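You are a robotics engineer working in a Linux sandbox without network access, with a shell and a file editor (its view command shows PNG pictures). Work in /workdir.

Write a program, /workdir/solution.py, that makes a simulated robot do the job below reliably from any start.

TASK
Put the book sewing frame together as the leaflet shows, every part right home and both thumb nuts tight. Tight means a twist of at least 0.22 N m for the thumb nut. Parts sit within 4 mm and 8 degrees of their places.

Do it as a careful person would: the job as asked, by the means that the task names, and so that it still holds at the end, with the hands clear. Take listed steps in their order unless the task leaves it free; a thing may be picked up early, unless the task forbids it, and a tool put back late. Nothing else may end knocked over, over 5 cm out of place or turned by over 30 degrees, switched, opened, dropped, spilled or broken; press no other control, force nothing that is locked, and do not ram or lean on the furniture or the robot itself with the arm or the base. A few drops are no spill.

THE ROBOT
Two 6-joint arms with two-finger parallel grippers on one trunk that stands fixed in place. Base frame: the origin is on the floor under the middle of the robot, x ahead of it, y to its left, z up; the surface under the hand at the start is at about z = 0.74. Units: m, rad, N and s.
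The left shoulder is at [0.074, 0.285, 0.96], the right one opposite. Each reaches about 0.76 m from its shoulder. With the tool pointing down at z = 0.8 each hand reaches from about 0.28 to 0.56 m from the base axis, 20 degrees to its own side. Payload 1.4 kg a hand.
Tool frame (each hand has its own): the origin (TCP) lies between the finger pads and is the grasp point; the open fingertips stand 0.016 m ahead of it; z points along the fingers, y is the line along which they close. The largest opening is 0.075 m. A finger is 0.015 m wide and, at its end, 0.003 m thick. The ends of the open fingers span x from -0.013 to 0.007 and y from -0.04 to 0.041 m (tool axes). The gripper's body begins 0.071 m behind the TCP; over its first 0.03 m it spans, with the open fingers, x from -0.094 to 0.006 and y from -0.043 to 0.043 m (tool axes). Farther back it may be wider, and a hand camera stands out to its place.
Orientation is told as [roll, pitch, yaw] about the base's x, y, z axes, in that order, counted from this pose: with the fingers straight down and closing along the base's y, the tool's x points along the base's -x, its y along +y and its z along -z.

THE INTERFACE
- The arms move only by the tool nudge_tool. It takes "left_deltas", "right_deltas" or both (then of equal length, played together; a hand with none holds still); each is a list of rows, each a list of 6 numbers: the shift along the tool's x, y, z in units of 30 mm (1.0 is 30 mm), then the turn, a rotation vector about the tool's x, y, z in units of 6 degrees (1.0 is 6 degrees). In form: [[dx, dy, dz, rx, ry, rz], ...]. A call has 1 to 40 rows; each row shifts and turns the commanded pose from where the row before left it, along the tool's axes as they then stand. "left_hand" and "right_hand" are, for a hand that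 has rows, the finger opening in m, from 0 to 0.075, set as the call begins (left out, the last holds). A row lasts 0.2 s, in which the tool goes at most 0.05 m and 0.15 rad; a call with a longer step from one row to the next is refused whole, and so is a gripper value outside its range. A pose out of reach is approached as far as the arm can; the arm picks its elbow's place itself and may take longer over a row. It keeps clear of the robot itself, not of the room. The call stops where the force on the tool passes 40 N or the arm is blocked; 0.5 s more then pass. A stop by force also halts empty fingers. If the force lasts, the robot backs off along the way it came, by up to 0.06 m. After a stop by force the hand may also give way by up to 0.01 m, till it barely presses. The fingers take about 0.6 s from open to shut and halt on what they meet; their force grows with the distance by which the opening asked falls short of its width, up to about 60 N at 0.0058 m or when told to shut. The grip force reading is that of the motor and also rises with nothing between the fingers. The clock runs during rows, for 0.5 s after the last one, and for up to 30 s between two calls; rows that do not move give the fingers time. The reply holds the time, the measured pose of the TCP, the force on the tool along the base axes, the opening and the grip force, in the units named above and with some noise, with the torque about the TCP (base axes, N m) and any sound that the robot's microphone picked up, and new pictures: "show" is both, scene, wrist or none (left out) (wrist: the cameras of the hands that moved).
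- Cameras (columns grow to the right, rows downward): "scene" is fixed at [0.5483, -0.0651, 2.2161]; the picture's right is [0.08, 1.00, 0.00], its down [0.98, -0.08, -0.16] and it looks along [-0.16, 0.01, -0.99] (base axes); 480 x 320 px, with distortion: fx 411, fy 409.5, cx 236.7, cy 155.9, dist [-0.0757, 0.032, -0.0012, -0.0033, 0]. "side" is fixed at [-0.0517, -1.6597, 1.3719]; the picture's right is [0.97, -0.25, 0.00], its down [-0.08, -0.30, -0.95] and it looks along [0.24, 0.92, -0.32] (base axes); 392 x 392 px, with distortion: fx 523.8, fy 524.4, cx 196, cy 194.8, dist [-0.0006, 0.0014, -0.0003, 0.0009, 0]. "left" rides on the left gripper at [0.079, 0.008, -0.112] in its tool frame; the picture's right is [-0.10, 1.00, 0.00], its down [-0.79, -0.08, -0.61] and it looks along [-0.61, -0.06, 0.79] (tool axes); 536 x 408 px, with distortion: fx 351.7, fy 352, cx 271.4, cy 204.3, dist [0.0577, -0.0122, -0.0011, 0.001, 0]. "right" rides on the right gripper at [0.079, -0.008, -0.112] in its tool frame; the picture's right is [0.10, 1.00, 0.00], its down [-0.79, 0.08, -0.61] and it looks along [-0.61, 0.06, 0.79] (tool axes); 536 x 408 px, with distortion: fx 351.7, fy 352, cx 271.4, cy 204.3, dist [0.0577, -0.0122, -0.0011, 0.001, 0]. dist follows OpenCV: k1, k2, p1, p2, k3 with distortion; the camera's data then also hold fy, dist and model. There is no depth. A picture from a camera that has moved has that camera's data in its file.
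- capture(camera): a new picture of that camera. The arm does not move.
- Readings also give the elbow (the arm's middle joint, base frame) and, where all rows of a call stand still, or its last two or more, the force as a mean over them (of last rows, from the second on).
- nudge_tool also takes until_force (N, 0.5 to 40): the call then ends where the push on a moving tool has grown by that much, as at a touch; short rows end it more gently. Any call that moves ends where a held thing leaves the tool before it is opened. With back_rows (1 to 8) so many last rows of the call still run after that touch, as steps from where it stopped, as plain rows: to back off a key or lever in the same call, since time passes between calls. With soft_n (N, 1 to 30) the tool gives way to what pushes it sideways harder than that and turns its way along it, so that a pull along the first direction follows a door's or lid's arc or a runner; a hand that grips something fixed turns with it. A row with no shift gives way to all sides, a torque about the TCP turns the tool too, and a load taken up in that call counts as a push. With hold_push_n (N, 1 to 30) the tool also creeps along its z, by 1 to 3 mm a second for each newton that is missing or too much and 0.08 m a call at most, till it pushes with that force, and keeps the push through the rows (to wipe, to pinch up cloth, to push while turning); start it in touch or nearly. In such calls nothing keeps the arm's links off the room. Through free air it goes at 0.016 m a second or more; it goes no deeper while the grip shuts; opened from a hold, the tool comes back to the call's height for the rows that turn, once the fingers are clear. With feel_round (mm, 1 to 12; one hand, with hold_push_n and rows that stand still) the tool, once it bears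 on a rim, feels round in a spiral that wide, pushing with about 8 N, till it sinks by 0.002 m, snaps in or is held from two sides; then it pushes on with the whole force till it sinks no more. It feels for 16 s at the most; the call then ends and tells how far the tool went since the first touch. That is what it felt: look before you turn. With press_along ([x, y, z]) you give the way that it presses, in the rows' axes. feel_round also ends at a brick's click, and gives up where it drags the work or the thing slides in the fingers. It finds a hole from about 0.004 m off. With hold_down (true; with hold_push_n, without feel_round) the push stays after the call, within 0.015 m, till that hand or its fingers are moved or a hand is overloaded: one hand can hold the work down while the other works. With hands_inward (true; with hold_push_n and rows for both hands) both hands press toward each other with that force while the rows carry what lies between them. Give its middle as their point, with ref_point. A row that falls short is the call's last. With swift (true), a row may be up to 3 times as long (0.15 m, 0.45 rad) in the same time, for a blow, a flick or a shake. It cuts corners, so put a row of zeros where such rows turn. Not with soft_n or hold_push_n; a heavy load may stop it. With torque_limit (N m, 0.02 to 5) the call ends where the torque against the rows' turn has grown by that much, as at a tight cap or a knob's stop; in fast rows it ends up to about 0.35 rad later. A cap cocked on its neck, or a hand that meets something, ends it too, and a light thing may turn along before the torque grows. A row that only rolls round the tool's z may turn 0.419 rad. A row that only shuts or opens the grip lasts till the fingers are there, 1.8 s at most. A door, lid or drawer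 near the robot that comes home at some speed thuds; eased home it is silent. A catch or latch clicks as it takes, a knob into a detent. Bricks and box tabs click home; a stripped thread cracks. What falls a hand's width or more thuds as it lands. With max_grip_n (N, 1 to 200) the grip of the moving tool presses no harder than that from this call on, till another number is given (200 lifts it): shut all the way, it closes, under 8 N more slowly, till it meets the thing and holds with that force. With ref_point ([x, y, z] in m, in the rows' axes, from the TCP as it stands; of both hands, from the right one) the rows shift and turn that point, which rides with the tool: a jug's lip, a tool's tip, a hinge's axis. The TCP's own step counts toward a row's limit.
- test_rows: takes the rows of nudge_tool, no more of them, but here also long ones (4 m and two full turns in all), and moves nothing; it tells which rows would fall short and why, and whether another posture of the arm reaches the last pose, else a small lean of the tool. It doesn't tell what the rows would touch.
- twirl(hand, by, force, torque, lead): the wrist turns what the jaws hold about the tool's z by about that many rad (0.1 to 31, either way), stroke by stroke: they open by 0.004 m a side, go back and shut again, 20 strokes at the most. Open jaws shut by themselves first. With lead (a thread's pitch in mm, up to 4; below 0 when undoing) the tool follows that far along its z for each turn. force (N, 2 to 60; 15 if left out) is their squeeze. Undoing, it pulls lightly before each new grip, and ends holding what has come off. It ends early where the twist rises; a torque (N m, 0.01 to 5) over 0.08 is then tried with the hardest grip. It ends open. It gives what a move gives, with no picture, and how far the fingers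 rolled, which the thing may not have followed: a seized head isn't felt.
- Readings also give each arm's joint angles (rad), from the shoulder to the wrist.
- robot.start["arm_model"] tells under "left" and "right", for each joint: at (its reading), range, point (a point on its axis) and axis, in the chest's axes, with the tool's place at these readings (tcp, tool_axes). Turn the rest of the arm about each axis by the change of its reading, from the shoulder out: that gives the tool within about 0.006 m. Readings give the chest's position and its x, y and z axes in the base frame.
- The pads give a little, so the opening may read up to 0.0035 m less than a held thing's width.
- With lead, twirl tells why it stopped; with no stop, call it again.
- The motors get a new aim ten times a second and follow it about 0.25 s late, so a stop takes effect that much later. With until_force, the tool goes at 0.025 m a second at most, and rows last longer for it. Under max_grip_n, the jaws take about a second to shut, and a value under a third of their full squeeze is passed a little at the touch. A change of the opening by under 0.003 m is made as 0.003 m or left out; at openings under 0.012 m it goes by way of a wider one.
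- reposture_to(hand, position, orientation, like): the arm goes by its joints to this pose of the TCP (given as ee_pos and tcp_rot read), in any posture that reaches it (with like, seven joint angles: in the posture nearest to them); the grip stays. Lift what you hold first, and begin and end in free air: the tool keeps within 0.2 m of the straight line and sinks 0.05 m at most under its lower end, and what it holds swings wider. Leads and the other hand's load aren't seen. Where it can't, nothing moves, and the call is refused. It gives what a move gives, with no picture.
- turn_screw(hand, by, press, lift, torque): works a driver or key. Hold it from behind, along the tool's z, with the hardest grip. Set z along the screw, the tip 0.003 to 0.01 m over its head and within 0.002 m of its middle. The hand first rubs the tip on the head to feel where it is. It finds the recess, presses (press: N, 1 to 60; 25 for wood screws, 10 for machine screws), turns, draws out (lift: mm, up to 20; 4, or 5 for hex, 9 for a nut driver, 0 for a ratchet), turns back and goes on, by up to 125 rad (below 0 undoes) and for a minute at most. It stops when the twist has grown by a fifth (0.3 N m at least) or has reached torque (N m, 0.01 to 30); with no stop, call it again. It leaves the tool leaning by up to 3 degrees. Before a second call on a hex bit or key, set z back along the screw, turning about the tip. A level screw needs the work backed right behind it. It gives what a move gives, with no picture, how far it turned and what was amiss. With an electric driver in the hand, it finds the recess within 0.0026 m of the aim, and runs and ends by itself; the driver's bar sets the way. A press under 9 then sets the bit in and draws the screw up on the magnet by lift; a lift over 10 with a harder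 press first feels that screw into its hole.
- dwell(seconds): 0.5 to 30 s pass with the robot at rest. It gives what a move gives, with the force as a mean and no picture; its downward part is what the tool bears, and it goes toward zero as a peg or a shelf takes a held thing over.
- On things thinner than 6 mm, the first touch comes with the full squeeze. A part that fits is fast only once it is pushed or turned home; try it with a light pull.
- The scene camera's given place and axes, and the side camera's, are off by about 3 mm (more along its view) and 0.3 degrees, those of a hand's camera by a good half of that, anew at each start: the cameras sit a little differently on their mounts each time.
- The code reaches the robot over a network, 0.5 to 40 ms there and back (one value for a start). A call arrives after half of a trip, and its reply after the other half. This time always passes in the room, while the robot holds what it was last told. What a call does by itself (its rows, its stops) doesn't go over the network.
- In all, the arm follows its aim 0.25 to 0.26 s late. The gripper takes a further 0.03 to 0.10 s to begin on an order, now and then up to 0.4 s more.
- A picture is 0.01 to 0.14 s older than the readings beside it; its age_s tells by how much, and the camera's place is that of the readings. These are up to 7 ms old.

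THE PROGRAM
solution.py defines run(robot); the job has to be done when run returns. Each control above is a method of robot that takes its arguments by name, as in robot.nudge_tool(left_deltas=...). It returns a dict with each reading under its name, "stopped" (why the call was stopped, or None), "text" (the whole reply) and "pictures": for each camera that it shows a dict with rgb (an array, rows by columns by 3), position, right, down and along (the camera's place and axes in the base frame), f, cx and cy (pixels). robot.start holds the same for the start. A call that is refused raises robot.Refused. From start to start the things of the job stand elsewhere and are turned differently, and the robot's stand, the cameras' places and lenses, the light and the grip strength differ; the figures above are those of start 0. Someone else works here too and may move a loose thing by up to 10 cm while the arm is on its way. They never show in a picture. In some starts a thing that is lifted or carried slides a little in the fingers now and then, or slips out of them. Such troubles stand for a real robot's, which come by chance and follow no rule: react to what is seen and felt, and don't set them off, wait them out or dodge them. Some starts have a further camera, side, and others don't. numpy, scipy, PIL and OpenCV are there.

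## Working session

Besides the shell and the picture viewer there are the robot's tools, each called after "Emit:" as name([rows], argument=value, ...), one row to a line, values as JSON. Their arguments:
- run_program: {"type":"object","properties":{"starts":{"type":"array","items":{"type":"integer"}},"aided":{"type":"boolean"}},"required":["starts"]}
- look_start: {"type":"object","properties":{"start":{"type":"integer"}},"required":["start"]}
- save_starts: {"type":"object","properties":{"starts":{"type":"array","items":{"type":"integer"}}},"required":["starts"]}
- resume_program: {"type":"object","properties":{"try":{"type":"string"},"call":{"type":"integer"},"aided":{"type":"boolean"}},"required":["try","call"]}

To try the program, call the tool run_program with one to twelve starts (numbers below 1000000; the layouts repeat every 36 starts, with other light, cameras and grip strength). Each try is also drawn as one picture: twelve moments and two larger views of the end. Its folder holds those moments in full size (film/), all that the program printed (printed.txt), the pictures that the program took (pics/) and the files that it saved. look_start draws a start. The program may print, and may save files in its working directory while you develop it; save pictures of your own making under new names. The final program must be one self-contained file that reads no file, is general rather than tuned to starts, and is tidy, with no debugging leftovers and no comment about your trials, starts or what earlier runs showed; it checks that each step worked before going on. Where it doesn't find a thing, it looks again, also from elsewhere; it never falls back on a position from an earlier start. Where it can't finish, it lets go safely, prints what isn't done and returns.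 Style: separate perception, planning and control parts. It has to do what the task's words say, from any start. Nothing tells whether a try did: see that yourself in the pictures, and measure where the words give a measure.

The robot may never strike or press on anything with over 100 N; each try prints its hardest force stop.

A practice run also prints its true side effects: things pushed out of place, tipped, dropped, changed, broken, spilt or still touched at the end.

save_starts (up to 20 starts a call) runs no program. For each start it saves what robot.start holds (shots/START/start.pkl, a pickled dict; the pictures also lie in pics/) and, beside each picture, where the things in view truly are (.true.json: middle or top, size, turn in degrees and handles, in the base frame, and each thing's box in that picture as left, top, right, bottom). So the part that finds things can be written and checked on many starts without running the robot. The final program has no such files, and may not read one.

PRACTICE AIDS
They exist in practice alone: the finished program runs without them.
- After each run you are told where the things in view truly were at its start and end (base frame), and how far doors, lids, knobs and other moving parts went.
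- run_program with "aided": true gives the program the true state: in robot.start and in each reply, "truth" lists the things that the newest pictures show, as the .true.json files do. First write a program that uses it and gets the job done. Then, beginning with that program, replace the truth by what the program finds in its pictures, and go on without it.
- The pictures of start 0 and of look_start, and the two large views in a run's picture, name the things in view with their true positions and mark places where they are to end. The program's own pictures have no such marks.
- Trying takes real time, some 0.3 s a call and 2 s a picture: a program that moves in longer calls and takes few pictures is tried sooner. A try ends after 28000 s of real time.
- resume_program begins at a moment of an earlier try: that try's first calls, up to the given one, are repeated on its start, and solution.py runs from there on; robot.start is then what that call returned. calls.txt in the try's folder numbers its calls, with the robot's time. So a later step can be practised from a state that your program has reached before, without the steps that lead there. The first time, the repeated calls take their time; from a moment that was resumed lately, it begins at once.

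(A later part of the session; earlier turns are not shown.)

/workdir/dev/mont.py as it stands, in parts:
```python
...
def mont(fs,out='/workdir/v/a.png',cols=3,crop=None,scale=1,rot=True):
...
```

```bash
cd /workdir && cat src/c_parts.py && cat dev/mont.py dev/rp.py && PYTHONPATH=dev python -c "
from mont import mont
mont(['runs/029_start3/d002_left.jpg','runs/029_start3/d003_left.jpg','runs/029_start3/d004_left.jpg','runs/029_start3/d006_left.jpg'],cols=2,scale=0.75)"
```

```text
# ------------------------------------------------------------------------------------------------------
# The kit. Each part's frame lies at the middle of its lower end, z up as it sits in the finished frame.
# ------------------------------------------------------------------------------------------------------

POSTS = (-132, 132)
TAPES = (-81, -27, 27, 81)
SLOT_LINE = -40


def bed_shape(holes=True):
    shape = Shape(WOOD, 6).box((0, 0, 13), (320, 150, 26))
    for x in POSTS + TAPES if holes else ():
        shape.square_hole((x, SLOT_LINE, 26), *((17, 17) if x in POSTS else (29.4, 5.2)))
    return shape


def stand_shape(outer=0):
    """A stand in one of its two mirrored forms, or without holes while that is not known."""
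    shape = Shape(WALNUT, 5).box((0, 0, 14), (180, 125, 28))
    if outer:
        shape.square_hole((61.5 * outer, 37.5, 28), 17, 17)
        for x in (0, -60.5 * outer):
            shape.square_hole((x, 37.5, 28), 15.6, 5).square_hole((x, -37.5, 28), 29.4, 5.2)
    return shape


def anchor_shape():
    shape = Shape(BRASS, 2).box((0, 0, 17), (28, 4, 34), bevel=0.5)
    return shape.window(20.9, 17.7, 9.6, 4, BRASS)


def upright_shape():
    shape = Shape(WOOD, 5).box((0, 0, 9), (16, 16, 18), bevel=0.3)
    shape.cylinder(27, 18, 29.5).cylinder(21, 31, 113, ends=()).cylinder(27, 115, 128)
    return shape.cylinder(7.4, 128, 180, kind=THREAD, bevel=0.7, ends=(1,))


def collar_shape():
    shape = Shape(TEAL, 2.5).cylinder(30, 0, 20, bevel=1.2)
    return shape.round_hole((0, 0, 20), 8.7).round_hole((0, 0, 0), 8.7, -Z)


def crossbar_shape():
    shape = Shape(WOOD, 5).box((0, 0, 8), (304, 28, 16))
    for z, face in ((16, Z), (0, -Z)):
        for x in POSTS:
            shape.round_hole((x, 0, z), 9.6, face)
        for x in TAPES:
            shape.square_hole((x, 0, z), 15.2, 4.8, face)
    return shape


def nut_shape():
    return Shape(RED, 2.5).prism(37.4, 18, 8).round_hole((0, 0, 18), 8.7).round_hole((0, 0, 0), 8.7, -Z)


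def hanger_shape():
    shape = Shape(BLACK, 2).box((0, 0, 21.15), (14, 3.5, 41.7), kind=ANY, bevel=0.4)
    return shape.window(8.7, 9, 8.5, 3.5, ANY).cylinder(19.7, 42, 56, bevel=2)


def symmetries(count, height=None):
    """Turns about z, and the same upside down for a part of the given height whose ends are alike."""
    turns = pose(axes=rot_z(2 * math.pi * np.arange(count) / count))
    return turns if height is None else np.concatenate([turns, turns @ pose(height * MM * Z, rot_x(math.pi))])


# A grip closes along one of its lines on one of its holds, where the pads can bear on a stretch of the part's z axis.
# turns: how often a thing looks the same in a full turn. rests: the tilts about x (and spins about z), in degrees, at
# which it lies still. A part is fitted with its first grip; the others only serve to get it out of an awkward place.
Grip = namedtuple("Grip", "lines width opening holds stretch")
Kind = namedtuple("Kind", "count shape turns symmetries rests grips")
STANDING, LYING = (0, 0), (90, 0)
ALL_ROUND = rot_z(np.arange(12) * 15 * DEG) @ X
ASKEW = unit(list(itertools.product([1], (-0.2, 0.2), (-0.9, -0.5, 0.5, 0.9))))
KINDS = {
    "bed": Kind(1, bed_shape(holes=False), 2, symmetries(2), [STANDING], []),
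    "stand": Kind(2, stand_shape(), 2, symmetries(2), [STANDING], []),
    "crossbar": Kind(1, crossbar_shape(), 2, symmetries(2, 16), [STANDING],
                     [Grip([Y], 0.028, 0.042, [(x, 0, 8) for x in (0, -20, 20, -40, 40)], (0, 16))]),
    "upright": Kind(2, upright_shape(), 4, symmetries(4), [LYING, (90, 30), (90, 60), STANDING],
                    [Grip(ALL_ROUND, 0.027, 0.041, [(0, 0, 121)], (115, 128))]),
    "collar": Kind(2, collar_shape(), 16, symmetries(16, 20), [STANDING, LYING],
                   [Grip(ALL_ROUND, 0.03, 0.044, [(0, 0, 10)], (0, 20))]),
    "nut": Kind(2, nut_shape(), 8, symmetries(16, 18), [STANDING, LYING], [Grip(ALL_ROUND, 0.036, 0.05, [(0, 0, 9)], (0, 18))]),
    "anchor": Kind(4, anchor_shape(), 2, symmetries(2), [LYING, STANDING],
                   [Grip([X], 0.028, 0.037, [(0, 0, 28), (0, 0, 19)], (0, 34)), Grip([Z], 0.034, 0.046, [(0, 0, 17)], None)]),
    "hanger": Kind(4, hanger_shape(), 2, symmetries(2), [(79, 0), STANDING, (180, 0)],
                   [Grip(ALL_ROUND, 0.02, 0.032, [(0, 0, 50)], (42, 56)),
                    Grip(ASKEW, 0.022, 0.034, [(0, 0, 49)], None),
                    Grip(unit([Z + 0.1 * Y, Z - 0.1 * Y]), 0.056, 0.067, [(0, 0, 28)], None)]),
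}

# A seat's place along the slot line and above the bed's underside, how far the part slides to get there, and the
# kind of thing that takes it. The steps stand in the leaflet's order.
Seat = namedtuple("Seat", "kind x level depth base")
STEPS = [[Seat("anchor", x, 14, 12, "bed") for x in (27, 81, -27, -81)],
         [Seat("upright", x, 8, 18, "bed") for x in POSTS],
         [Seat("collar", x, 136, 52, "upright") for x in POSTS[::-1]],
         [Seat("crossbar", 0, 156, 32, "bed")],
         [Seat("nut", x, 179, 9, "upright") for x in POSTS],
         [Seat("hanger", x, 130, 42, "crossbar") for x in TAPES[::-1]]]
SEATS = [seat for step in STEPS for seat in step]

# A tight nut's height on its upright, the angle from the start of the thread to there, and the torque to tighten it
# with: the 0.22 N m of the task and a margin for how roughly the arm feels it.
NUT_TIGHT, NUT_TURNS, NUT_TORQUE = 0.164, 6 * 2 * math.pi, 0.30
NUT_GRIP = KINDS["nut"].grips[0]


def seat_on_bed(seat):
    return pose(np.array([seat.x, SLOT_LINE, seat.level]) * MM)


def stand_load(outer):
    """What a stand carries at the start, and where. Its two forms mirror each other."""
    places = (("collar", 61.5, -35.6, 28), ("upright", 61.5, 37.5, 10), ("anchor", 0, -37.5, 16),
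              ("anchor", -60.5, -37.5, 16))
    return [(kind, pose(np.array([outer * x, y, z]) * MM)) for kind, x, y, z in places]


# One finger in tool axes, y counted outward from its pad: two convex pieces and the outline that the camera sees.
FINGER_END = np.array([[6.5, 0, 16], [6.5, 2.8, 16], [-7.5, 0, 14], [-7.5, 2.8, 14]]) * MM
FINGER_KNEE = np.array([[6.5, 0, -12], [6.5, 7.5, -12], [-29, 0, -12], [-29, 7.5, -12]]) * MM
FINGER_ROOT = np.array([[6.7, 0, -56], [6.7, 25, -56], [-72, 0, -56], [-72, 25, -56]]) * MM
FINGER_OUTLINE = np.array([[[6.2, 2.65, 15.5], [6.3, 7.45, -11.9]], [[6.3, 7.45, -11.9], [6.6, 21.2, -45.8]],
                           [[5.0, 0.2, 16.05], [-7.5, -0.25, 13.85]], [[-7.5, -0.25, 13.85], [-45.2, 1.65, -30.7]],
                           [[5.7, 1.55, 15.75], [5.5, 1.3, 15.85]]]) * MM
WIDEST = 0.075


def hand_balls(opening):
    """Balls (x, y, z, radius) in tool axes that stand for a hand with its camera, in groups of 14."""
    rings = [FINGER_END + t * (FINGER_KNEE - FINGER_END) for t in (0, 0.2, 0.45, 0.7)]
    rings += [FINGER_KNEE + t * (FINGER_ROOT - FINGER_KNEE) for t in (0, 0.25, 0.5, 0.75, 1)]
    rings[-1] = rings[-1] - np.outer([0, 0, 1, 1], 0.016 * X)
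    finger = np.vstack([np.linspace(ring[k], ring[k + 2], 7) for ring in rings for k in (0, 1)])
    radii = 0.1 * np.maximum(-finger[:, 2] - 0.012, 0)
    finger = np.column_stack([finger + np.outer(opening / 2 - radii * (finger[:, 1] > 0), Y), radii])
    body = [[x, y, -0.08, 0.021] for x in np.linspace(-0.08, -0.008, 4) for y in np.linspace(-0.024, 0.024, 7)]
    camera = [[x, 0, -0.124, 0.016] for x in np.linspace(-0.01, 0.07, 9)] + [[0.086, y, -0.121, 0.022] for y in (-0.008, 0.008)]
    motors = [[-0.044, 0, z, 0.04] for z in (-0.115, -0.145, -0.175)]
    return np.vstack([finger, finger * [1, -1, 1, 1], body, camera, motors]).reshape(-1, 14, 4)


def arm_balls(kinematics, q):
    """14 balls in base axes that stand for an arm from its shoulder to its wrist."""
    places, axes = kinematics.frames(q)
    knee = places[2] + axes[2] @ [-0.06, 0, 0.03]
    centres = [places[1] + t * (places[2] - places[1]) for t in np.linspace(0.2, 1, 5)]
    centres += [knee + t * (places[3] - knee) for t in np.linspace(0, 1, 8)]
    centres = np.stack(centres + [places[4] + axes[3] @ [-0.06, 0, 0]], -2)
    return np.concatenate([centres, np.full(centres.shape[:-1] + (1,), 0.048)], -1)


def placed_balls(tool, balls):
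    centres = apply(tool, balls.reshape(-1, 4)[:, :3]).reshape(tool.shape[:-2] + balls.shape[:-1] + (3,))
    return np.concatenate([centres, np.broadcast_to(balls[..., 3:], centres.shape[:-1] + (1,))], -1)


import sys,glob
from PIL import Image, ImageDraw
def mont(fs,out='/workdir/v/a.png',cols=3,crop=None,scale=1,rot=True):
    ims=[]
    for f in fs:
        im=Image.open(f).convert('RGB')
        if crop: im=im.crop(crop)
        if rot: im=im.rotate(180)
        if scale!=1: im=im.resize((int(im.width*scale),int(im.height*scale)),Image.BICUBIC)
        ImageDraw.Draw(im).text((2,2),f.split('/')[-1][:-4],fill=(255,255,0))
        ims.append(im)
    w=max(i.width for i in ims);h=max(i.height for i in ims)
    W=Image.new('RGB',(w*min(cols,len(ims)),h*((len(ims)+cols-1)//cols)))
    for i,im in enumerate(ims): W.paste(im,((i%cols)*w,(i//cols)*h))
    W.save(out)
# offline replay of dumped looks: exec'ed prelude
import sys,glob,io,os,pickle,time
sys.path.insert(0,'/workdir/dev'); os.chdir('/tmp')
exec(''.join(open(f).read() for f in sorted(glob.glob('/workdir/src/[a-p]_*.py'))))
np.set_printoptions(precision=1, suppress=True, linewidth=190)
_SHARED = {**{('shape', k): v.shape for k, v in KINDS.items()}, **{('grip', k, i): g for k, v in KINDS.items() for i, g in enumerate(v.grips)}}
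class Rob:
    def capture(s,camera): return {'pictures':{camera:s.data}}
class _U(pickle.Unpickler):
    def persistent_load(self, n): return self.rob if n == 'robot' else _SHARED[n] if isinstance(n, tuple) else globals()[n]
def load(f):
    b,data,truth=pickle.load(open(f,'rb')); u=_U(io.BytesIO(b)); u.rob=Rob(); u.rob.data=data
    bench,arm=u.load(); bench.demand=Bench.CLEAR_MATCH; return bench,arm,data,truth
def loadjob(f):
    u=_U(open(f,'rb')); u.rob=Rob(); return u.load()[0]
def draw(im,eyes,picture,thing,col,k=2):
    T=thing.pose(); S = inverse(picture.camera.pose()) @ T; eye = inverse(S)[:3, 3]; E = thing.shape.edges(eye)
    m = eyes.unhidden(picture, apply(T, E.points), (thing,)) & ~thing.shape.hides(eye, E.points + 0.001 * E.outward, -0.15 * MM)
    for u, v in picture.project(apply(S, E.points[m])): cv2.circle(im, (int(round(k * u + (k-1)/2)), int(round(k * v + (k-1)/2))), 1, col, -1)
def canvas(data,k=2): return cv2.resize((255 * (np.asarray(data['rgb']) / 255.) ** 0.75).astype(np.uint8), None, fx=k, fy=k, interpolation=cv2.INTER_CUBIC)
```

View /workdir/v/a.png

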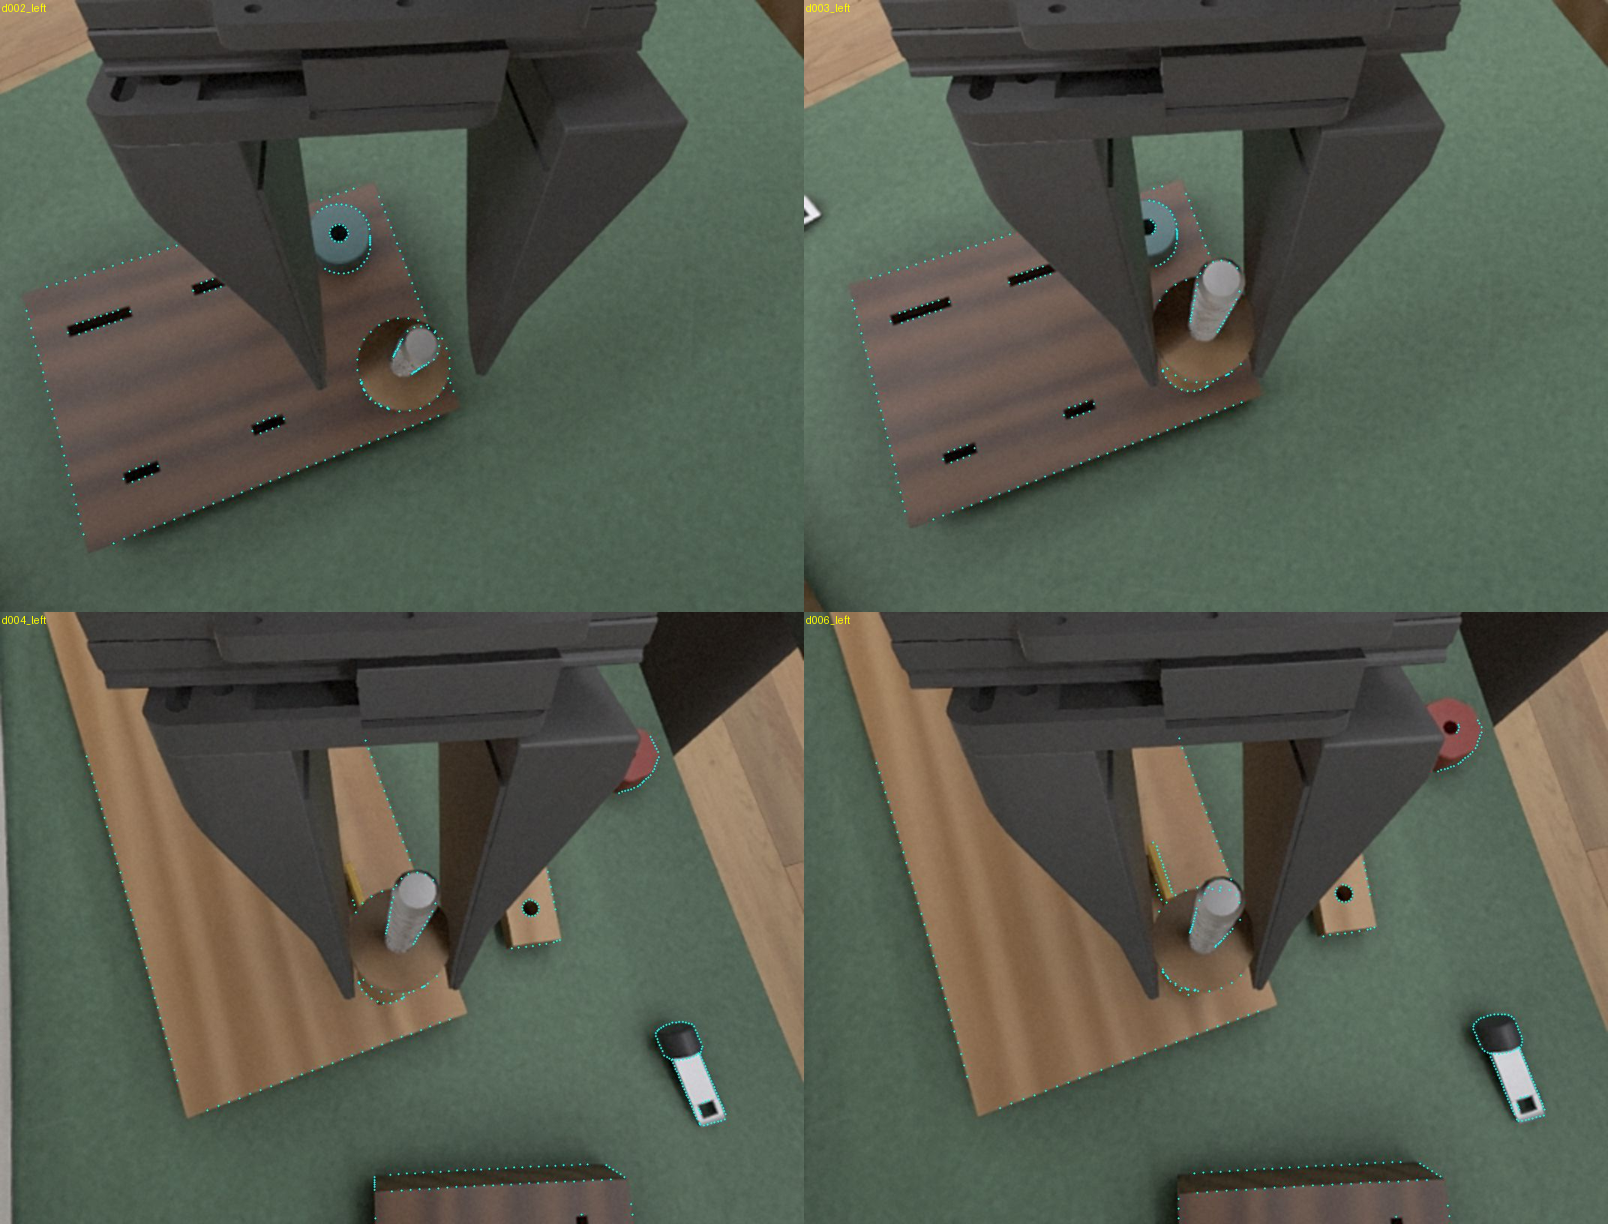

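```bash
cd /workdir && for r in 028_start3 028_start6; do echo $r; awk '/= step 8/{f=1} f' runs/$r/log.txt | grep -E "upright|> pick" | head -9 | cut -c1-150; done; sed -n 120,200p runs/029_start3/log.txt | grep -E "upright|!!|=" | cut -c1-150; cat src/h_plan.py
```

```text
028_start3
= step 8 fit upright@-132 c213 t337 real 344
  > pick c213 p58 upright[467 548 840] left w0.027 cost 0.2 endtilt 0.48
    p59 upright True 0.57/113 [0.9 2.3 0.6] [-0.1  0.3  0.1] err [1.7 2.6 0. ] tilt 0/0 yaw -102/-102.0
    p60 upright True 0.54/118 [-0.  -0.1  0.2] [-0.2 -0.1 -0.1] err [1.8 2.6 0. ] tilt 0/0 yaw -102/-102.0
    p61 upright True 0.67/103 [ 0.7 -0.6  0.4] [-0.3 -0.4 -3.2] err [2.4 2.9 0.8] tilt 2/1 yaw -105/-102.0
    p62 upright True 0.55/90 [ 0.2 -0.9  0. ] [-0.4 -0.1 -1.1] err [ 4.   2.6 -0. ] tilt 1/1 yaw -86/-81.0
    p63 upright True 0.55/84 [ 0.1 -0.4 -0. ] [-0.3 -0.1 -0.7] err [ 3.5  2.5 -0.5] tilt 1/1 yaw -86/-80.0
    p64 upright True 0.65/87 [-0.4  0.2 -0.1] [-0.   0.2  0.5] err [ 4.1  3.6 -0.1] tilt 1/3 yaw -83/-77.0
    p65 upright True 0.64/89 [-0.  0. -0.] [-0.1 -0.  -0.8] err [ 3.9  3.4 -0.9] tilt 1/2 yaw -85/-78.0
028_start6
= step 8 fit upright@-132 c303 t446 real 484
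  > pick c303 p77 upright[537 396 840] left w0.027 cost 0.2 endtilt 0.48
    p78 upright True 0.53/119 [ 0.   0.2 -0. ] [-0.2  0.2  0.4] err [ 0.2 -1.4  0.1] tilt 0/0 yaw -92/-92.0
    p79 upright False 0.48/123 [-0.   0.3 -0.2] [-0.1 -0.   0. ] err [ 0.2 -1.5  0.1] tilt 0/0 yaw -92/-92.0
  !! SETBACK c309 p79 the upright is not where it was ['fit', 'pick', 'reach_for']
    p80 upright True 0.50/124 [-0.  -0.   0.4] [-0.1  0.1  0.1] err [ 0.2 -1.5  0.2] tilt 0/0 yaw -92/-92.0
  > pick c313 p80 upright[537 395 840] left w0.027 cost 0.3 endtilt 0.60
    p81 upright True 0.64/111 [-0.  -0.2  0.2] [-0.1  0.  -0.1] err [ 0.2 -1.5  0.2] tilt 0/0 yaw -92/-92.0
    p82 upright True 0.53/113 [ 0.3  0.2 -0.2] [-0.  0.  0.] err [ 0.3 -1.5  0.2] tilt 0/0 yaw -92/-92.0
    p16 upright True 0.67>0.69/94 [-2.4 -8.7 -0.1] [-4.2  1.1 -0. ] err [ 6.2  2.8 -0.5] tilt 4/4 yaw 4/-2.0
    p17 upright True 0.65>0.68/102 [-1.7 -6.7  0.1] [-3.2  0.8  0. ] err [6.1 3.  0. ] tilt 2/2 yaw 3/-2.0
    p18 upright True 0.71>0.71/107 [-1.7 -6.7  0.3] [-3.1  0.8  0.1] err [ 6.1  2.7 -0.2] tilt 4/4 yaw 3/-2.0
    p19 upright True 0.71>0.71/112 [-1.6 -5.9  0.3] [-2.7  0.7 -0.1] err [ 7.   2.9 -0.1] tilt 3/3 yaw 3/-2.0
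    p20 upright True 0.74>0.74/114 [-1.5 -5.2  0.2] [-2.4  0.7 -0.1] err [ 6.6  3.1 -0.5] tilt 1/1 yaw 4/-1.0
    p21 upright True 0.77/115 [-1.2 -4.5  0.2] [-2.1  0.6 -0.3] err [ 6.4  3.5 -1. ] tilt 2/2 yaw 5/0.0
  !! SETBACK c435 p21 the upright does not go in ['fit', 'insert', 'find_way_in']
= FAILED the upright cannot be fitted as it is held
= end c436 t567 real 255 cpu 11
# ======================================================================================================
# Planning
# ======================================================================================================

LOWEST_JOINTS = np.array([-1.9, -0.9, 0.47, -1.46, -1.4, -1.98])
HIGHEST_JOINTS = np.array([1.9, 1.95, 2.72, 1.49, 1.4, 1.98])
EASY_JOINTS = np.array([[-1.5, -0.5, 1.5, -1.1, -0.3, -1.4], [1.5, 1.6, 2.4, 1.2, 0.3, 1.4]])
TRUNK = Shape(BLACK, 1000).box((0, 0, 830), (326, 860, 126)).cylinder(130, 0, 860).cylinder(80, 860, 1700)
FAR = 0.04


class Room:
    """Tells how far groups of balls are from a set of bodies, each a shape with its pose."""

    def __init__(self, bodies):
        solids = [(placed @ pose(solid.centre), *solid[1:]) for shape, placed in bodies for solid in shape.solids]
        placed, self.half, self.round = (np.array(column) for column in zip(*solids))
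        self.back = inverse(placed)

    @staticmethod
    def _distance(points, half, is_round):
        x, y, z = np.moveaxis(abs(points), -1, 0)
        x, y = np.where(is_round, np.sqrt(x * x + y * y), x), np.where(is_round, 0, y)
        x, y, z = x - half[..., 0], y - half[..., 1], z - half[..., 2]
        return np.sqrt(sum(np.maximum(d, 0) ** 2 for d in (x, y, z))) + np.minimum(np.maximum(np.maximum(x, y), z), 0)

    def clearance(self, balls):
        """For balls[case, group, member], the least distance in each case, up to FAR."""
        middles = balls[..., :3].mean(2)
        radii = (norm(balls[..., :3] - middles[:, :, None]) + balls[..., 3]).max(2)
        rough = self._distance(apply(self.back, middles.reshape(-1, 3)), self.half[:, None], self.round[:, None])
        rough = rough.reshape(-1, *radii.shape)
        solid, case, group = np.nonzero(rough - radii < np.minimum((rough + radii).min((0, 2)), FAR)[:, None])
        near, least = balls[case, group], np.full(len(balls), FAR)
        fine = self._distance(apply(self.back[solid], near[..., :3]), self.half[solid, None], self.round[solid, None])
        np.minimum.at(least, case, (fine - near[..., 3]).min(1))
        return least


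def shape_balls(shape, placed):
    points = apply(placed, shape.surface[np.linspace(0, len(shape.surface) - 1, 84).astype(int)])
    points = points[np.argsort(points[:, np.ptp(points, axis=0).argmax()])]
    return np.column_stack([points, np.zeros(84)]).reshape(-1, 14, 4)


def way_length(a, b):
    return norm((b - a) * [0.45, 0.4, 0.35, 0.25, 0.2, 0.14])


class Planner:
    """Postures and paths for one arm among the given bodies, with its fingers so far open and maybe a load."""

    def __init__(self, arm, level, bodies, opening, load=None, reserve=0.08):
        self.arm, self.level, self.reserve = arm, level, reserve
        self.room, self.trunk = Room([(TRUNK, np.eye(4))] + bodies), Room([(TRUNK, np.eye(4))])
        self.bare = hand_balls(opening)
        self.hand = np.concatenate([self.bare, shape_balls(*load)]) if load else self.bare

    def joints(self, tools):
        q = self.arm.linkage.joints(tools)
        return np.where(((q > LOWEST_JOINTS) & (q < HIGHEST_JOINTS)).all(-1, keepdims=True), q, np.nan)

    def strain(self, tools):
        """How awkward the postures for these tool poses are; infinite at the joints' limits."""
        q = self.arm.linkage.joints(tools)
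        low, high = EASY_JOINTS
        beyond = np.maximum((low - q) / (low - LOWEST_JOINTS), (q - high) / (HIGHEST_JOINTS - high)).clip(0)
        troubled = sum(1.2 * np.exp(-(norm(q - posture) / 0.35) ** 2) for posture in self.arm.shunned)
        return np.where((beyond < 1 - self.reserve).all(-1), beyond ** 2 @ [1, 1, 3.5, 1, 1, 1] + troubled, np.inf)

    def clearance(self, q):
        hand = placed_balls(self.arm.linkage.tool(q), self.hand)
        limbs = arm_balls(self.arm.kinematics, q)
        balls = np.concatenate([hand, limbs[:, None]], 1)
        as_read = placed_balls(self.arm.kinematics.tool(q), self.bare[:-1])
        few = hand[:, :, 10, None]
        own = norm(few[..., :3] - limbs[:, None, :4, :3]) - few[..., 3] - limbs[:, None, :4, 3]
        return np.min([self.room.clearance(balls), (balls[..., 2] - balls[..., 3]).min((1, 2)) - self.level + 0.003,
                       1.3 * (self.trunk.clearance(as_read) - 0.006), own.min((1, 2)) - 0.01], 0)

    def crowding(self, tools):
        """How tight it gets for tools[case, stage]; infinite where the arm would touch something."""
        gaps = self.clearance(self.arm.linkage.joints(tools.reshape(-1, 4, 4))).reshape(tools.shape[:2])
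        return np.where(gaps.min(1) > 0.03 * self.reserve - 0.001, (np.maximum(1 - gaps / 0.01, 0) ** 2).mean(1), np.inf)

    def cheapest(self, tools, costs, roughly=False):
        """The cost and the index of the best of tools[case, stage]; roughly, by the postures alone."""
        costs = costs + self.strain(tools).mean(1)
        if roughly:
            return costs.min(), costs.argmin()
        order, best = np.argsort(costs), (np.inf, 0)
        for first in range(0, len(order), 16):
            some = order[first:first + 16]
            some = some[costs[some] < best[0]]
            if not len(some):
                break
            best = min(best, *zip(costs[some] + self.crowding(tools[some]), some))
        return best

    def route(self, end):
        """Postures, one for each row, on a free way from where the arm is to the end; None if there is none."""
        ways = (self._way(np.array([self.arm.q, end]), margin) for margin in (0.022, 0.012, 0.005, 0))
        return next((self._paced(way) for way in ways if way), None)

    def _way(self, ends, margin):
        gaps = np.maximum(self.clearance(ends), [-0.03, -0.002])

        def joined(a, b):
            path = np.linspace(a, b, math.ceil(way_length(a, b) / 0.008) + 2)[1:]
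            need = (gaps - 0.0015 + 0.12 * way_length(path[:, None], ends)).min(1).clip(max=margin)
            return all((self.clearance(path[k::4]) >= need[k::4]).all() for k in range(min(4, len(path))))

        if joined(*ends):
            return list(ends)
        outs = [[[q]] + [[q, up] for up in self._raised(q) if joined(q, up)] for q in ends]
        pairs = sorted(itertools.product(*outs), key=lambda pair: self._total(pair[0] + pair[1][::-1]))
        return next((a + b[::-1] for a, b in pairs[1:] if joined(a[-1], b[-1])), None) or self._explore(outs, joined)

    @staticmethod
    def _total(way):
        return sum(map(way_length, way, way[1:]))

    def _raised(self, q):
        """Postures above and behind the given one."""
        tool = self.arm.linkage.tool(q)
        back, aside = -tool[:3, 2], np.cross(tool[:3, 1], Z)
        shifts = np.array([0.025 * Z, 0.06 * Z, 0.13 * Z, 0.03 * back, 0.08 * back, 0.02 * Z - 0.08 * aside, 0.04 * (aside + Z)])
        options = [option for option in self.joints(pose(shifts) @ tool) if np.isfinite(option).all()]
        return options + [np.clip(q - [0, lift, -bend, 0, 0, 0], LOWEST_JOINTS, HIGHEST_JOINTS)
                          for lift, bend in ((0.25, 0), (0.5, 0.1), (0.9, 0.3))]

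    def _explore(self, trees, joined):
        """Grows random trees from both ends till they meet, and then cuts the corners."""
        chance = np.random.default_rng(0)
        ends = np.array([tree[0][0] for tree in trees])
        low = np.maximum(ends.min(0) - [0.4, 1.0, 0.6, 0.8, 0.6, 0.6], LOWEST_JOINTS)
        high = np.minimum(ends.max(0) + [0.4, 0.1, 0.6, 0.4, 0.6, 0.6], HIGHEST_JOINTS)
        for turn in range(400):
            mine, theirs, aim = trees[turn % 2], trees[1 - turn % 2], chance.uniform(low, high)
            branch = mine[way_length(np.array([b[-1] for b in mine]), aim).argmin()]
            q = branch[-1] + (aim - branch[-1]) * min(1, chance.uniform(0.03, 0.15) / way_length(branch[-1], aim))
            if not joined(branch[-1], q):
                continue
            mine.append(branch + [q])
            other = theirs[way_length(np.array([b[-1] for b in theirs]), q).argmin()]
            if joined(q, other[-1]):
                way, kept = (mine[-1] + other[::-1])[::1 - 2 * (turn % 2)], [0]
                while kept[-1] < len(way) - 1:
                    k = kept[-1]
                    kept.append(next(n for n in range(len(way) - 1, k, -1) if n == k + 1 or joined(way[k], way[n])))
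                return [way[k] for k in kept]
        return None

    def _paced(self, way):
        """Spaces the rows of a way: short ones near things and toward its end."""
        path = np.vstack([way[0]] + [np.linspace(a, b, math.ceil(way_length(a, b) / 0.006) + 2)[1:]
                                     for a, b in zip(way, way[1:])])
        steps = way_length(path[:-1], path[1:])
        pace = np.clip(1.4 * minimum_filter1d(self.clearance(path[1:]), 7), 0.012, 0.05)
        pace = np.minimum(pace, 0.004 + 0.8 * np.cumsum(steps[::-1])[::-1])
        times = np.concatenate([[0], np.cumsum(steps / pace + 1e-9)])
        rows = np.linspace(0, times[-1], math.ceil(times[-1]) + 1)[1:]
        return np.column_stack([np.interp(rows, times, joint) for joint in path.T])


# ------------------------------------------------------------------------------------------------------
# Taking parts from one place to another
# ------------------------------------------------------------------------------------------------------

Transfer = namedtuple("Transfer", "cost arm grip grasp goal")
NO_TRANSFER = Transfer(np.inf, None, None, None, None)
APPROACH = 0.045
LIFT = 0.03
OVERHEAD = 0.022
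LENS = np.array([79, 0, -112]) * MM
PAD_TIP, PAD_MIDLINE = np.array([-0.5, 0, 15]) * MM, unit([-0.35, 0, -1])


def grasps(kind, grip, placed, step=0.12):
    """Tool poses, in a part's frame, for taking it as it lies, and a cost for each."""
    lines, up = np.vstack([grip.lines, np.negative(grip.lines)]), placed[2, :3]
    options = list(itertools.product(lines[abs(lines @ up) < 0.4], np.arange(-0.72, 0.9, step), grip.holds))
    if not options:
        return np.zeros((0, 4, 4)), np.zeros(0)
    lines, tilts, holds = (np.array(column) for column in zip(*options))
    ahead = unit(np.cross(lines, up))
    axes = np.stack([ahead, lines, np.cross(ahead, lines)], -1) @ rot_y(-tilts) @ FINGERS_DOWN
    rise = up @ axes
    corners = np.vstack([FINGER_END, FINGER_KNEE]) + Y * grip.opening / 2 - PAD_TIP
    lowest = (rise @ np.vstack([corners, corners * [1, -1, 1]]).T).min(1)
    height = holds * MM @ up - (KINDS[kind].shape.surface @ up).min()
    below = np.minimum(0.009, np.maximum(height - 0.0025, 0.8 * height))
    spots = PAD_TIP + PAD_MIDLINE * ((below + lowest) / (rise @ PAD_MIDLINE))[:, None]
    tools, costs = pose(holds * MM, axes) @ pose(-spots), 8 * (lines @ up) ** 2 + (holds[:, 0] / 60) ** 2
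    if grip.stretch is None:
        return tools[spots[:, 2] < 0.018], (costs + 2 + 20 * grip.width)[spots[:, 2] < 0.018]
    bearing = holds[:, None] * [MM, MM, 0] + (np.arange(*grip.stretch)[:, None] + 0.5) * MM * Z
    x, _, z = np.moveaxis(apply(inverse(tools), bearing), -1, 0) / MM
    covered = ((x < 5.5) & (z < 14) & (x > 0.83 * z - 18.5)).sum(1)
    sole_out_of_view = np.maximum((inverse(tools)[:, :3, 3] - LENS) @ [1, 0, 0.25], 0) * (up[2] > -0.5)
    return tools[covered >= 5], (costs + 2 / np.maximum(covered, 1) + 60 * sole_out_of_view)[covered >= 5]


def staged(tools, rises, backs):
    """For each tool pose, the same raised and the same drawn back along the fingers."""
    return np.stack([pose(rise * Z) @ tools for rise in rises] + [tools @ pose(-back * Z) for back in backs], -3)


def plan_placing(planner, tools, costs, goals, depth, roughly=False):
    """The cost, the grasp and the goal with which a part is best set down, or slid down by a depth."""
    placings = (goals[:, None] @ tools).reshape(-1, 4, 4)
    costs = np.tile(costs, len(goals)) + 0.6 * (placings[:, 2, 0] + 0.25) ** 2
    able = np.flatnonzero(placings[:, 2, 2] < -0.15)
    if not len(able):
        return np.inf, None, None
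    short = pose(min(0.005, depth / 4) * Z) @ placings[able]
    cost, k = planner.cheapest(staged(short, (0, depth + OVERHEAD), (0.025,)), costs[able], roughly)
    return cost, tools[able[k] % len(tools)], goals[able[k] // len(tools)]


class Pickings:
    """The ways in which the arms can take a part as it is placed among some bodies."""

    def __init__(self, bench, kind, placed, bodies, any_grip=False):
        self.level, self.ways = bench.level, []
        for grip in KINDS[kind].grips[:None if any_grip else 1]:
            tools, costs = grasps(kind, grip, placed, 0.12 if abs(placed[2, 2]) > 0.9 and len(grip.lines) > 1 else 0.04)
            stages = staged(placed @ tools, (0, LIFT), (APPROACH / 2, APPROACH))
            for arm in bench.arms.values():
                planner = Planner(arm, self.level, bodies, grip.opening)
                total = costs + planner.strain(stages).mean(1)
                able = total < 2 + min((way[-1].min() for way in self.ways if way[1] is not grip), default=np.inf)
                if able.any():
                    total[able] += planner.crowding(stages[able])
                    able &= np.isfinite(total)
                if able.any():
                    self.ways.append((planner, grip, tools[able], total[able]))

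    def transfer(self, goals, depth=0.0, bodies=None, roughly=False):
        """The best way to one of the goals, maybe among other bodies than at the start."""
        options = [NO_TRANSFER]
        for planner, grip, tools, costs in self.ways:
            planner = Planner(planner.arm, self.level, bodies, grip.opening) if bodies else planner
            cost, grasp, goal = plan_placing(planner, tools, costs, goals, depth, roughly)
            options.append(Transfer(cost, planner.arm, grip, grasp, goal))
        return min(options, key=lambda option: option.cost)
```

```bash
cd /workdir && cat dev/mall.sh dev/lay.py && ls dev && cat dev/t9.py && cat dev/mock.py 2>/dev/null | head -120
```

```text
#!/bin/bash
cd /workdir; L=${@:-$(seq 0 35)}
echo $L | tr ' ' '\n' | OMP_NUM_THREADS=1 xargs -P2 -n1 timeout 200 python dev/mock.py > /tmp/m.txt 2>&1; sort -n /tmp/m.txt > /tmp/ms.txt
import json,glob,numpy as np
def things(s):
    out=[]
    for f in sorted(glob.glob(f'/workdir/shots/{s}/pics/*.true.json'),key=lambda f:'scene' not in f):
        for t in json.load(open(f))['things']:
            c=t.get('centre') or t.get('top')
            if c is None: continue
            if not any(o['name']==t['name'] and np.linalg.norm(np.subtract(o['c'],c))<.003 for o in out):
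                t['c']=c; out.append(t)
    return out
if __name__=='__main__':
  for s in range(36):
    T=things(s); g=lambda n:[t for t in T if t['name']==n]
    f=lambda t,y=True:f"({t['c'][0]*100:.0f},{t['c'][1]*100:.0f}"+(f",{t.get('yaw',0):.0f})" if y else ")")
    print(s,'bed',*map(f,g('frame bed')),'bar',*map(f,g('crossbar')),'up',*map(f,g('upright')),'nut',*[f(t,0) for t in g('thumb nut')],'h',*map(f,g('tape hanger')))
build.sh
c1.pkl
c1.py
c2.py
c3.pkl
c3.py
c4.py
c5.py
dbg.py
e1.py
e10r.py
e11r.py
e12r.py
e13r.py
e14r.py
e15.py
e2.py
e3.py
e4.py
e5.py
e6.py
e7.py
e7r.py
e8r.py
e9r.py
ed.py
g1.py
g2.pkl
g2.py
g3.py
g4.py
g5.py
lay.py
lib0.py
mall.sh
mock.py
mont.py
p6.py
rp.py
s.sh
t1.py
t10.py
t11.py
t2.py
t3.py
t4.py
t5.py
t6.py
t7.py
t8.py
t9.py
vis0.py
import sys; L=[int(a) for a in sys.argv[1:]]; sys.argv=sys.argv[:1]
exec(open('/workdir/dev/mock.py').read())
def why(J,seat):
    b=J.bench; part=J.parts[seat]; k=part.name; bodies=bodies_of(b,(part,))
    print(k,middle_of(part),heading(part.pose())/DEG,'seat',(b.bed.pose()@seat_on_bed(seat))[:3,3])
    for g in KINDS[k].grips:
      tools,costs=grasps(k,g,part.pose())
      for arm in b.arms.values():
        if not len(tools): continue
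        P=Planner(arm,b.level,bodies,g.opening); st=staged(part.pose()@tools,(0,LIFT),(APPROACH/2,APPROACH))
        s=P.strain(st); ok=np.flatnonzero(np.isfinite(s[:,0]))
        for i in sorted(ok,key=lambda i:-P.clearance(np.nan_to_num(arm.linkage.joints(st[i]))).min())[:3]:
            q=arm.linkage.joints(st[i]); print('   ',arm.side[0],g.width,'tilt %.2f'%-st[i,0,2,0],'lean %.2f'%st[i,0,2,1],q[0],s[i].round(1),(P.clearance(np.nan_to_num(q))*1e3).round(),[round(float(plan_placing(P,tools[i:i+1],np.zeros(1),goals_of(b.bed.pose(),seat),seat.depth*MM,r)[0]),1) for r in (1,0)])
for s in L:
    J=job(s)
    if J.undone(): why(J,ST['seat'])
"""Plan-only test: the world model itself stands in for the room."""
import sys,time,pickle,os,glob,traceback
sys.path.insert(0,'/workdir/dev')
from lay import things
for f in sorted(glob.glob('/workdir/src/[a-p]_*.py')): exec(compile(open(f).read(),f,'exec'))
np.set_printoptions(precision=2,suppress=True,linewidth=200)
V='-v' in sys.argv
ST={}
def send(self,aims,still=0,opening=None,**k):
    self.linkage.q=np.array(aims[-1]); self.aim=self.q; ST['t']+=.2*(len(aims)+still)+.5
    if opening is not None: self.opening=opening if opening else ST['w']
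    return True
Arm.send=send; Arm.synchronise=lambda s:None; Lag.lead=lambda s,q,c:np.zeros(6); Arm.offset_for=lambda s,*a:0; Linkage.PLAY=np.zeros(6)
Eyes.check_mount=lambda s,p:None
Bench.look=lambda s,a:dict.fromkeys(s.world.things,True)
dp=Arm.dip; Arm.dip=lambda s,p,d:dp(s,p,d if s.held else .0015)
sq=Hands.squeeze
def squeeze(s,arm,grip,force=200): ST['w']=grip.width-.001; sq(s,arm,grip,force)
Hands.squeeze=squeeze
pk=Hands.pick
def pick(s,part,t):
    T=part.pose()@t.grasp; ST['log'].append(f"{part.name[:2]}{t.arm.side[0].upper()}{-T[2,0]:.1f}"+('' if t.grip.stretch else f'w{t.grip.width*1e3:.0f}')+(f'({t.cost:.1f})' if t.cost>3 else '')); pk(s,part,t)
Hands.pick=pick
pd=Hands.put_down
def put_down(s,arm,goal): ST['log'][-1]+='>'; pd(s,arm,goal)
Hands.put_down=put_down
def screw(s,nut,up,arm,grasp,h):
    ST['log'].append(f"[{arm.side[0]} {grasp[0,2]:.1f} {(h[0]-h[-1])/DEG:.0f}]"); T=pose(apply(up.pose(),NUT_TIGHT*Z),rot_z(h[0]))@grasp; s.go(arm,T@pose(-.02*Z)); arm.line(T); s.back_off(arm,NUT_GRIP)
Hands.screw=screw
rc=Job.recover
class Stop(Exception): pass
def recover(s,t):
    ST['log'].append(f'!!{t}'); ST['n']=ST.get('n',0)+1
    if ST['n']>int(os.environ.get('NR',0)): raise Stop
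    rc(s,t)
ft=Job.fit
def fit(s,seat): ST['seat']=seat; ft(s,seat)
Job.fit=fit
def draw(J,f,mark=None):
    b=J.bench; im=np.full((400,720,3),255,np.uint8); P=lambda p:np.round(np.stack([360-500*p[...,1],450-500*p[...,0]],-1)*8).astype(np.int32)
    cv2.fillPoly(im,[P(b.outline)],(200,235,200),16,3)
    cv2.fillPoly(im,[P(apply(b.leaflet,np.array([[0,-.21,0],[0,.21,0],[.18,.21,0],[.18,-.21,0]])))],(180,180,180),16,3)
    cv2.fillPoly(im,[P(np.array([[.163,.43],[.163,-.43],[0,-.43],[0,.43]]))],(90,90,90),16,3)
    col=dict(bed=(140,190,230),stand=(60,80,120),crossbar=(60,140,200),upright=(0,120,255),collar=(160,140,0),nut=(0,0,255),anchor=(0,255,255),hanger=(0,0,0))
    for t in sorted(b.world.things,key=lambda t:middle_of(t)[2]):
        cv2.fillConvexPoly(im,cv2.convexHull(P(apply(t.pose(),t.shape.surface))),col[t.name],16,3)
        if t is mark: cv2.circle(im,tuple(map(int,P(middle_of(t)))),200,(255,0,255),1,16,3)
    cv2.putText(im,str(ST['s']),(4,24),0,.8,(0,0,0),2); cv2.imwrite(f,im)
def job(s):
    class R: start=pickle.load(open(f'/workdir/shots/{s}/start.pkl','rb'))
    ST.update(s=s,t=0,log=[],n=0,seat=None); t=time.time(); J=Job(R)
    try: J.build(); r='OK'
    except (Setback,Stop) as e: r='FAIL'
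    draw(J,f'/workdir/v/m{s}.png',J.parts.get(ST['seat']))
    print(s,r,f"{time.time()-t:.0f}s",*ST['log'][:45],flush=True)
    return J
Job.recover=recover
ex=Planner._explore
def explore(s,*a): ST['log'].append('~'); return ex(s,*a)
Planner._explore=explore
pb=plan_bed
def plan_bed(b,p):
    r=pb(b,p); ST['log'].append(f"{(r-b.bed.pose())[:2,3]} {heading(r@inverse(b.bed.pose())):.1f} {(r@seat_on_bed(STEPS[3][0]))[:2,3]}"); return r
def survey(self):
    b=self.bench; W=b.world; T=things(ST['s']); g=lambda n:[t for t in T if t['name']==n]
    f=f"/workdir/dev/tables/{ST['s']}.pkl"
    for a in self.hands.arms: self.hands.park(a)
    if os.path.exists(f): b.outline,b.leaflet=pickle.load(open(f,'rb'))
    else: b._find_table(b.eyes.picture('scene',self.bench.eyes.robot.start['pictures']['scene']))
    if ST['s'] in (13,30) and not os.path.exists(f): b.outline=hull([[.2,-.6],[.2,.8],[.9,.8],[.9,-.6]]).astype(float); b.leaflet=pose([.7,.1,.74])
    P=lambda t:pose([*t['c'][:2],.74],rot_z(t['yaw']*DEG)); b.unread=[]
    def add(k,parent,T): n=next(n for n in b.things[k] if not b.knows(n)); return W.put(n,parent,T,spread(.1,.1))
    add('bed',None,P(g('frame bed')[0])); add('crossbar',None,P(g('crossbar')[0]))
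    for u in g('upright'):
        o=-1 if u['c'][1]>0 else 1; st=add('stand',None,P(u)@pose([-.0615*o,-.0375,0]))
        for k,l in stand_load(o): add(k,st,l)
    for t in g('thumb nut'): add('nut',None,P(t))
    for t in g('tape hanger'):
        r=resting('hanger',79 if t.get('tilt',79)>30 else 0); add('hanger',None,P(t)@pose(-apply(r,KINDS['hanger'].shape.middle)*[1,1,0])@r)
Job.survey=survey
if __name__=='__main__':
  for s in [int(a) for a in sys.argv[1:] if a.isdigit()]: job(s)
```

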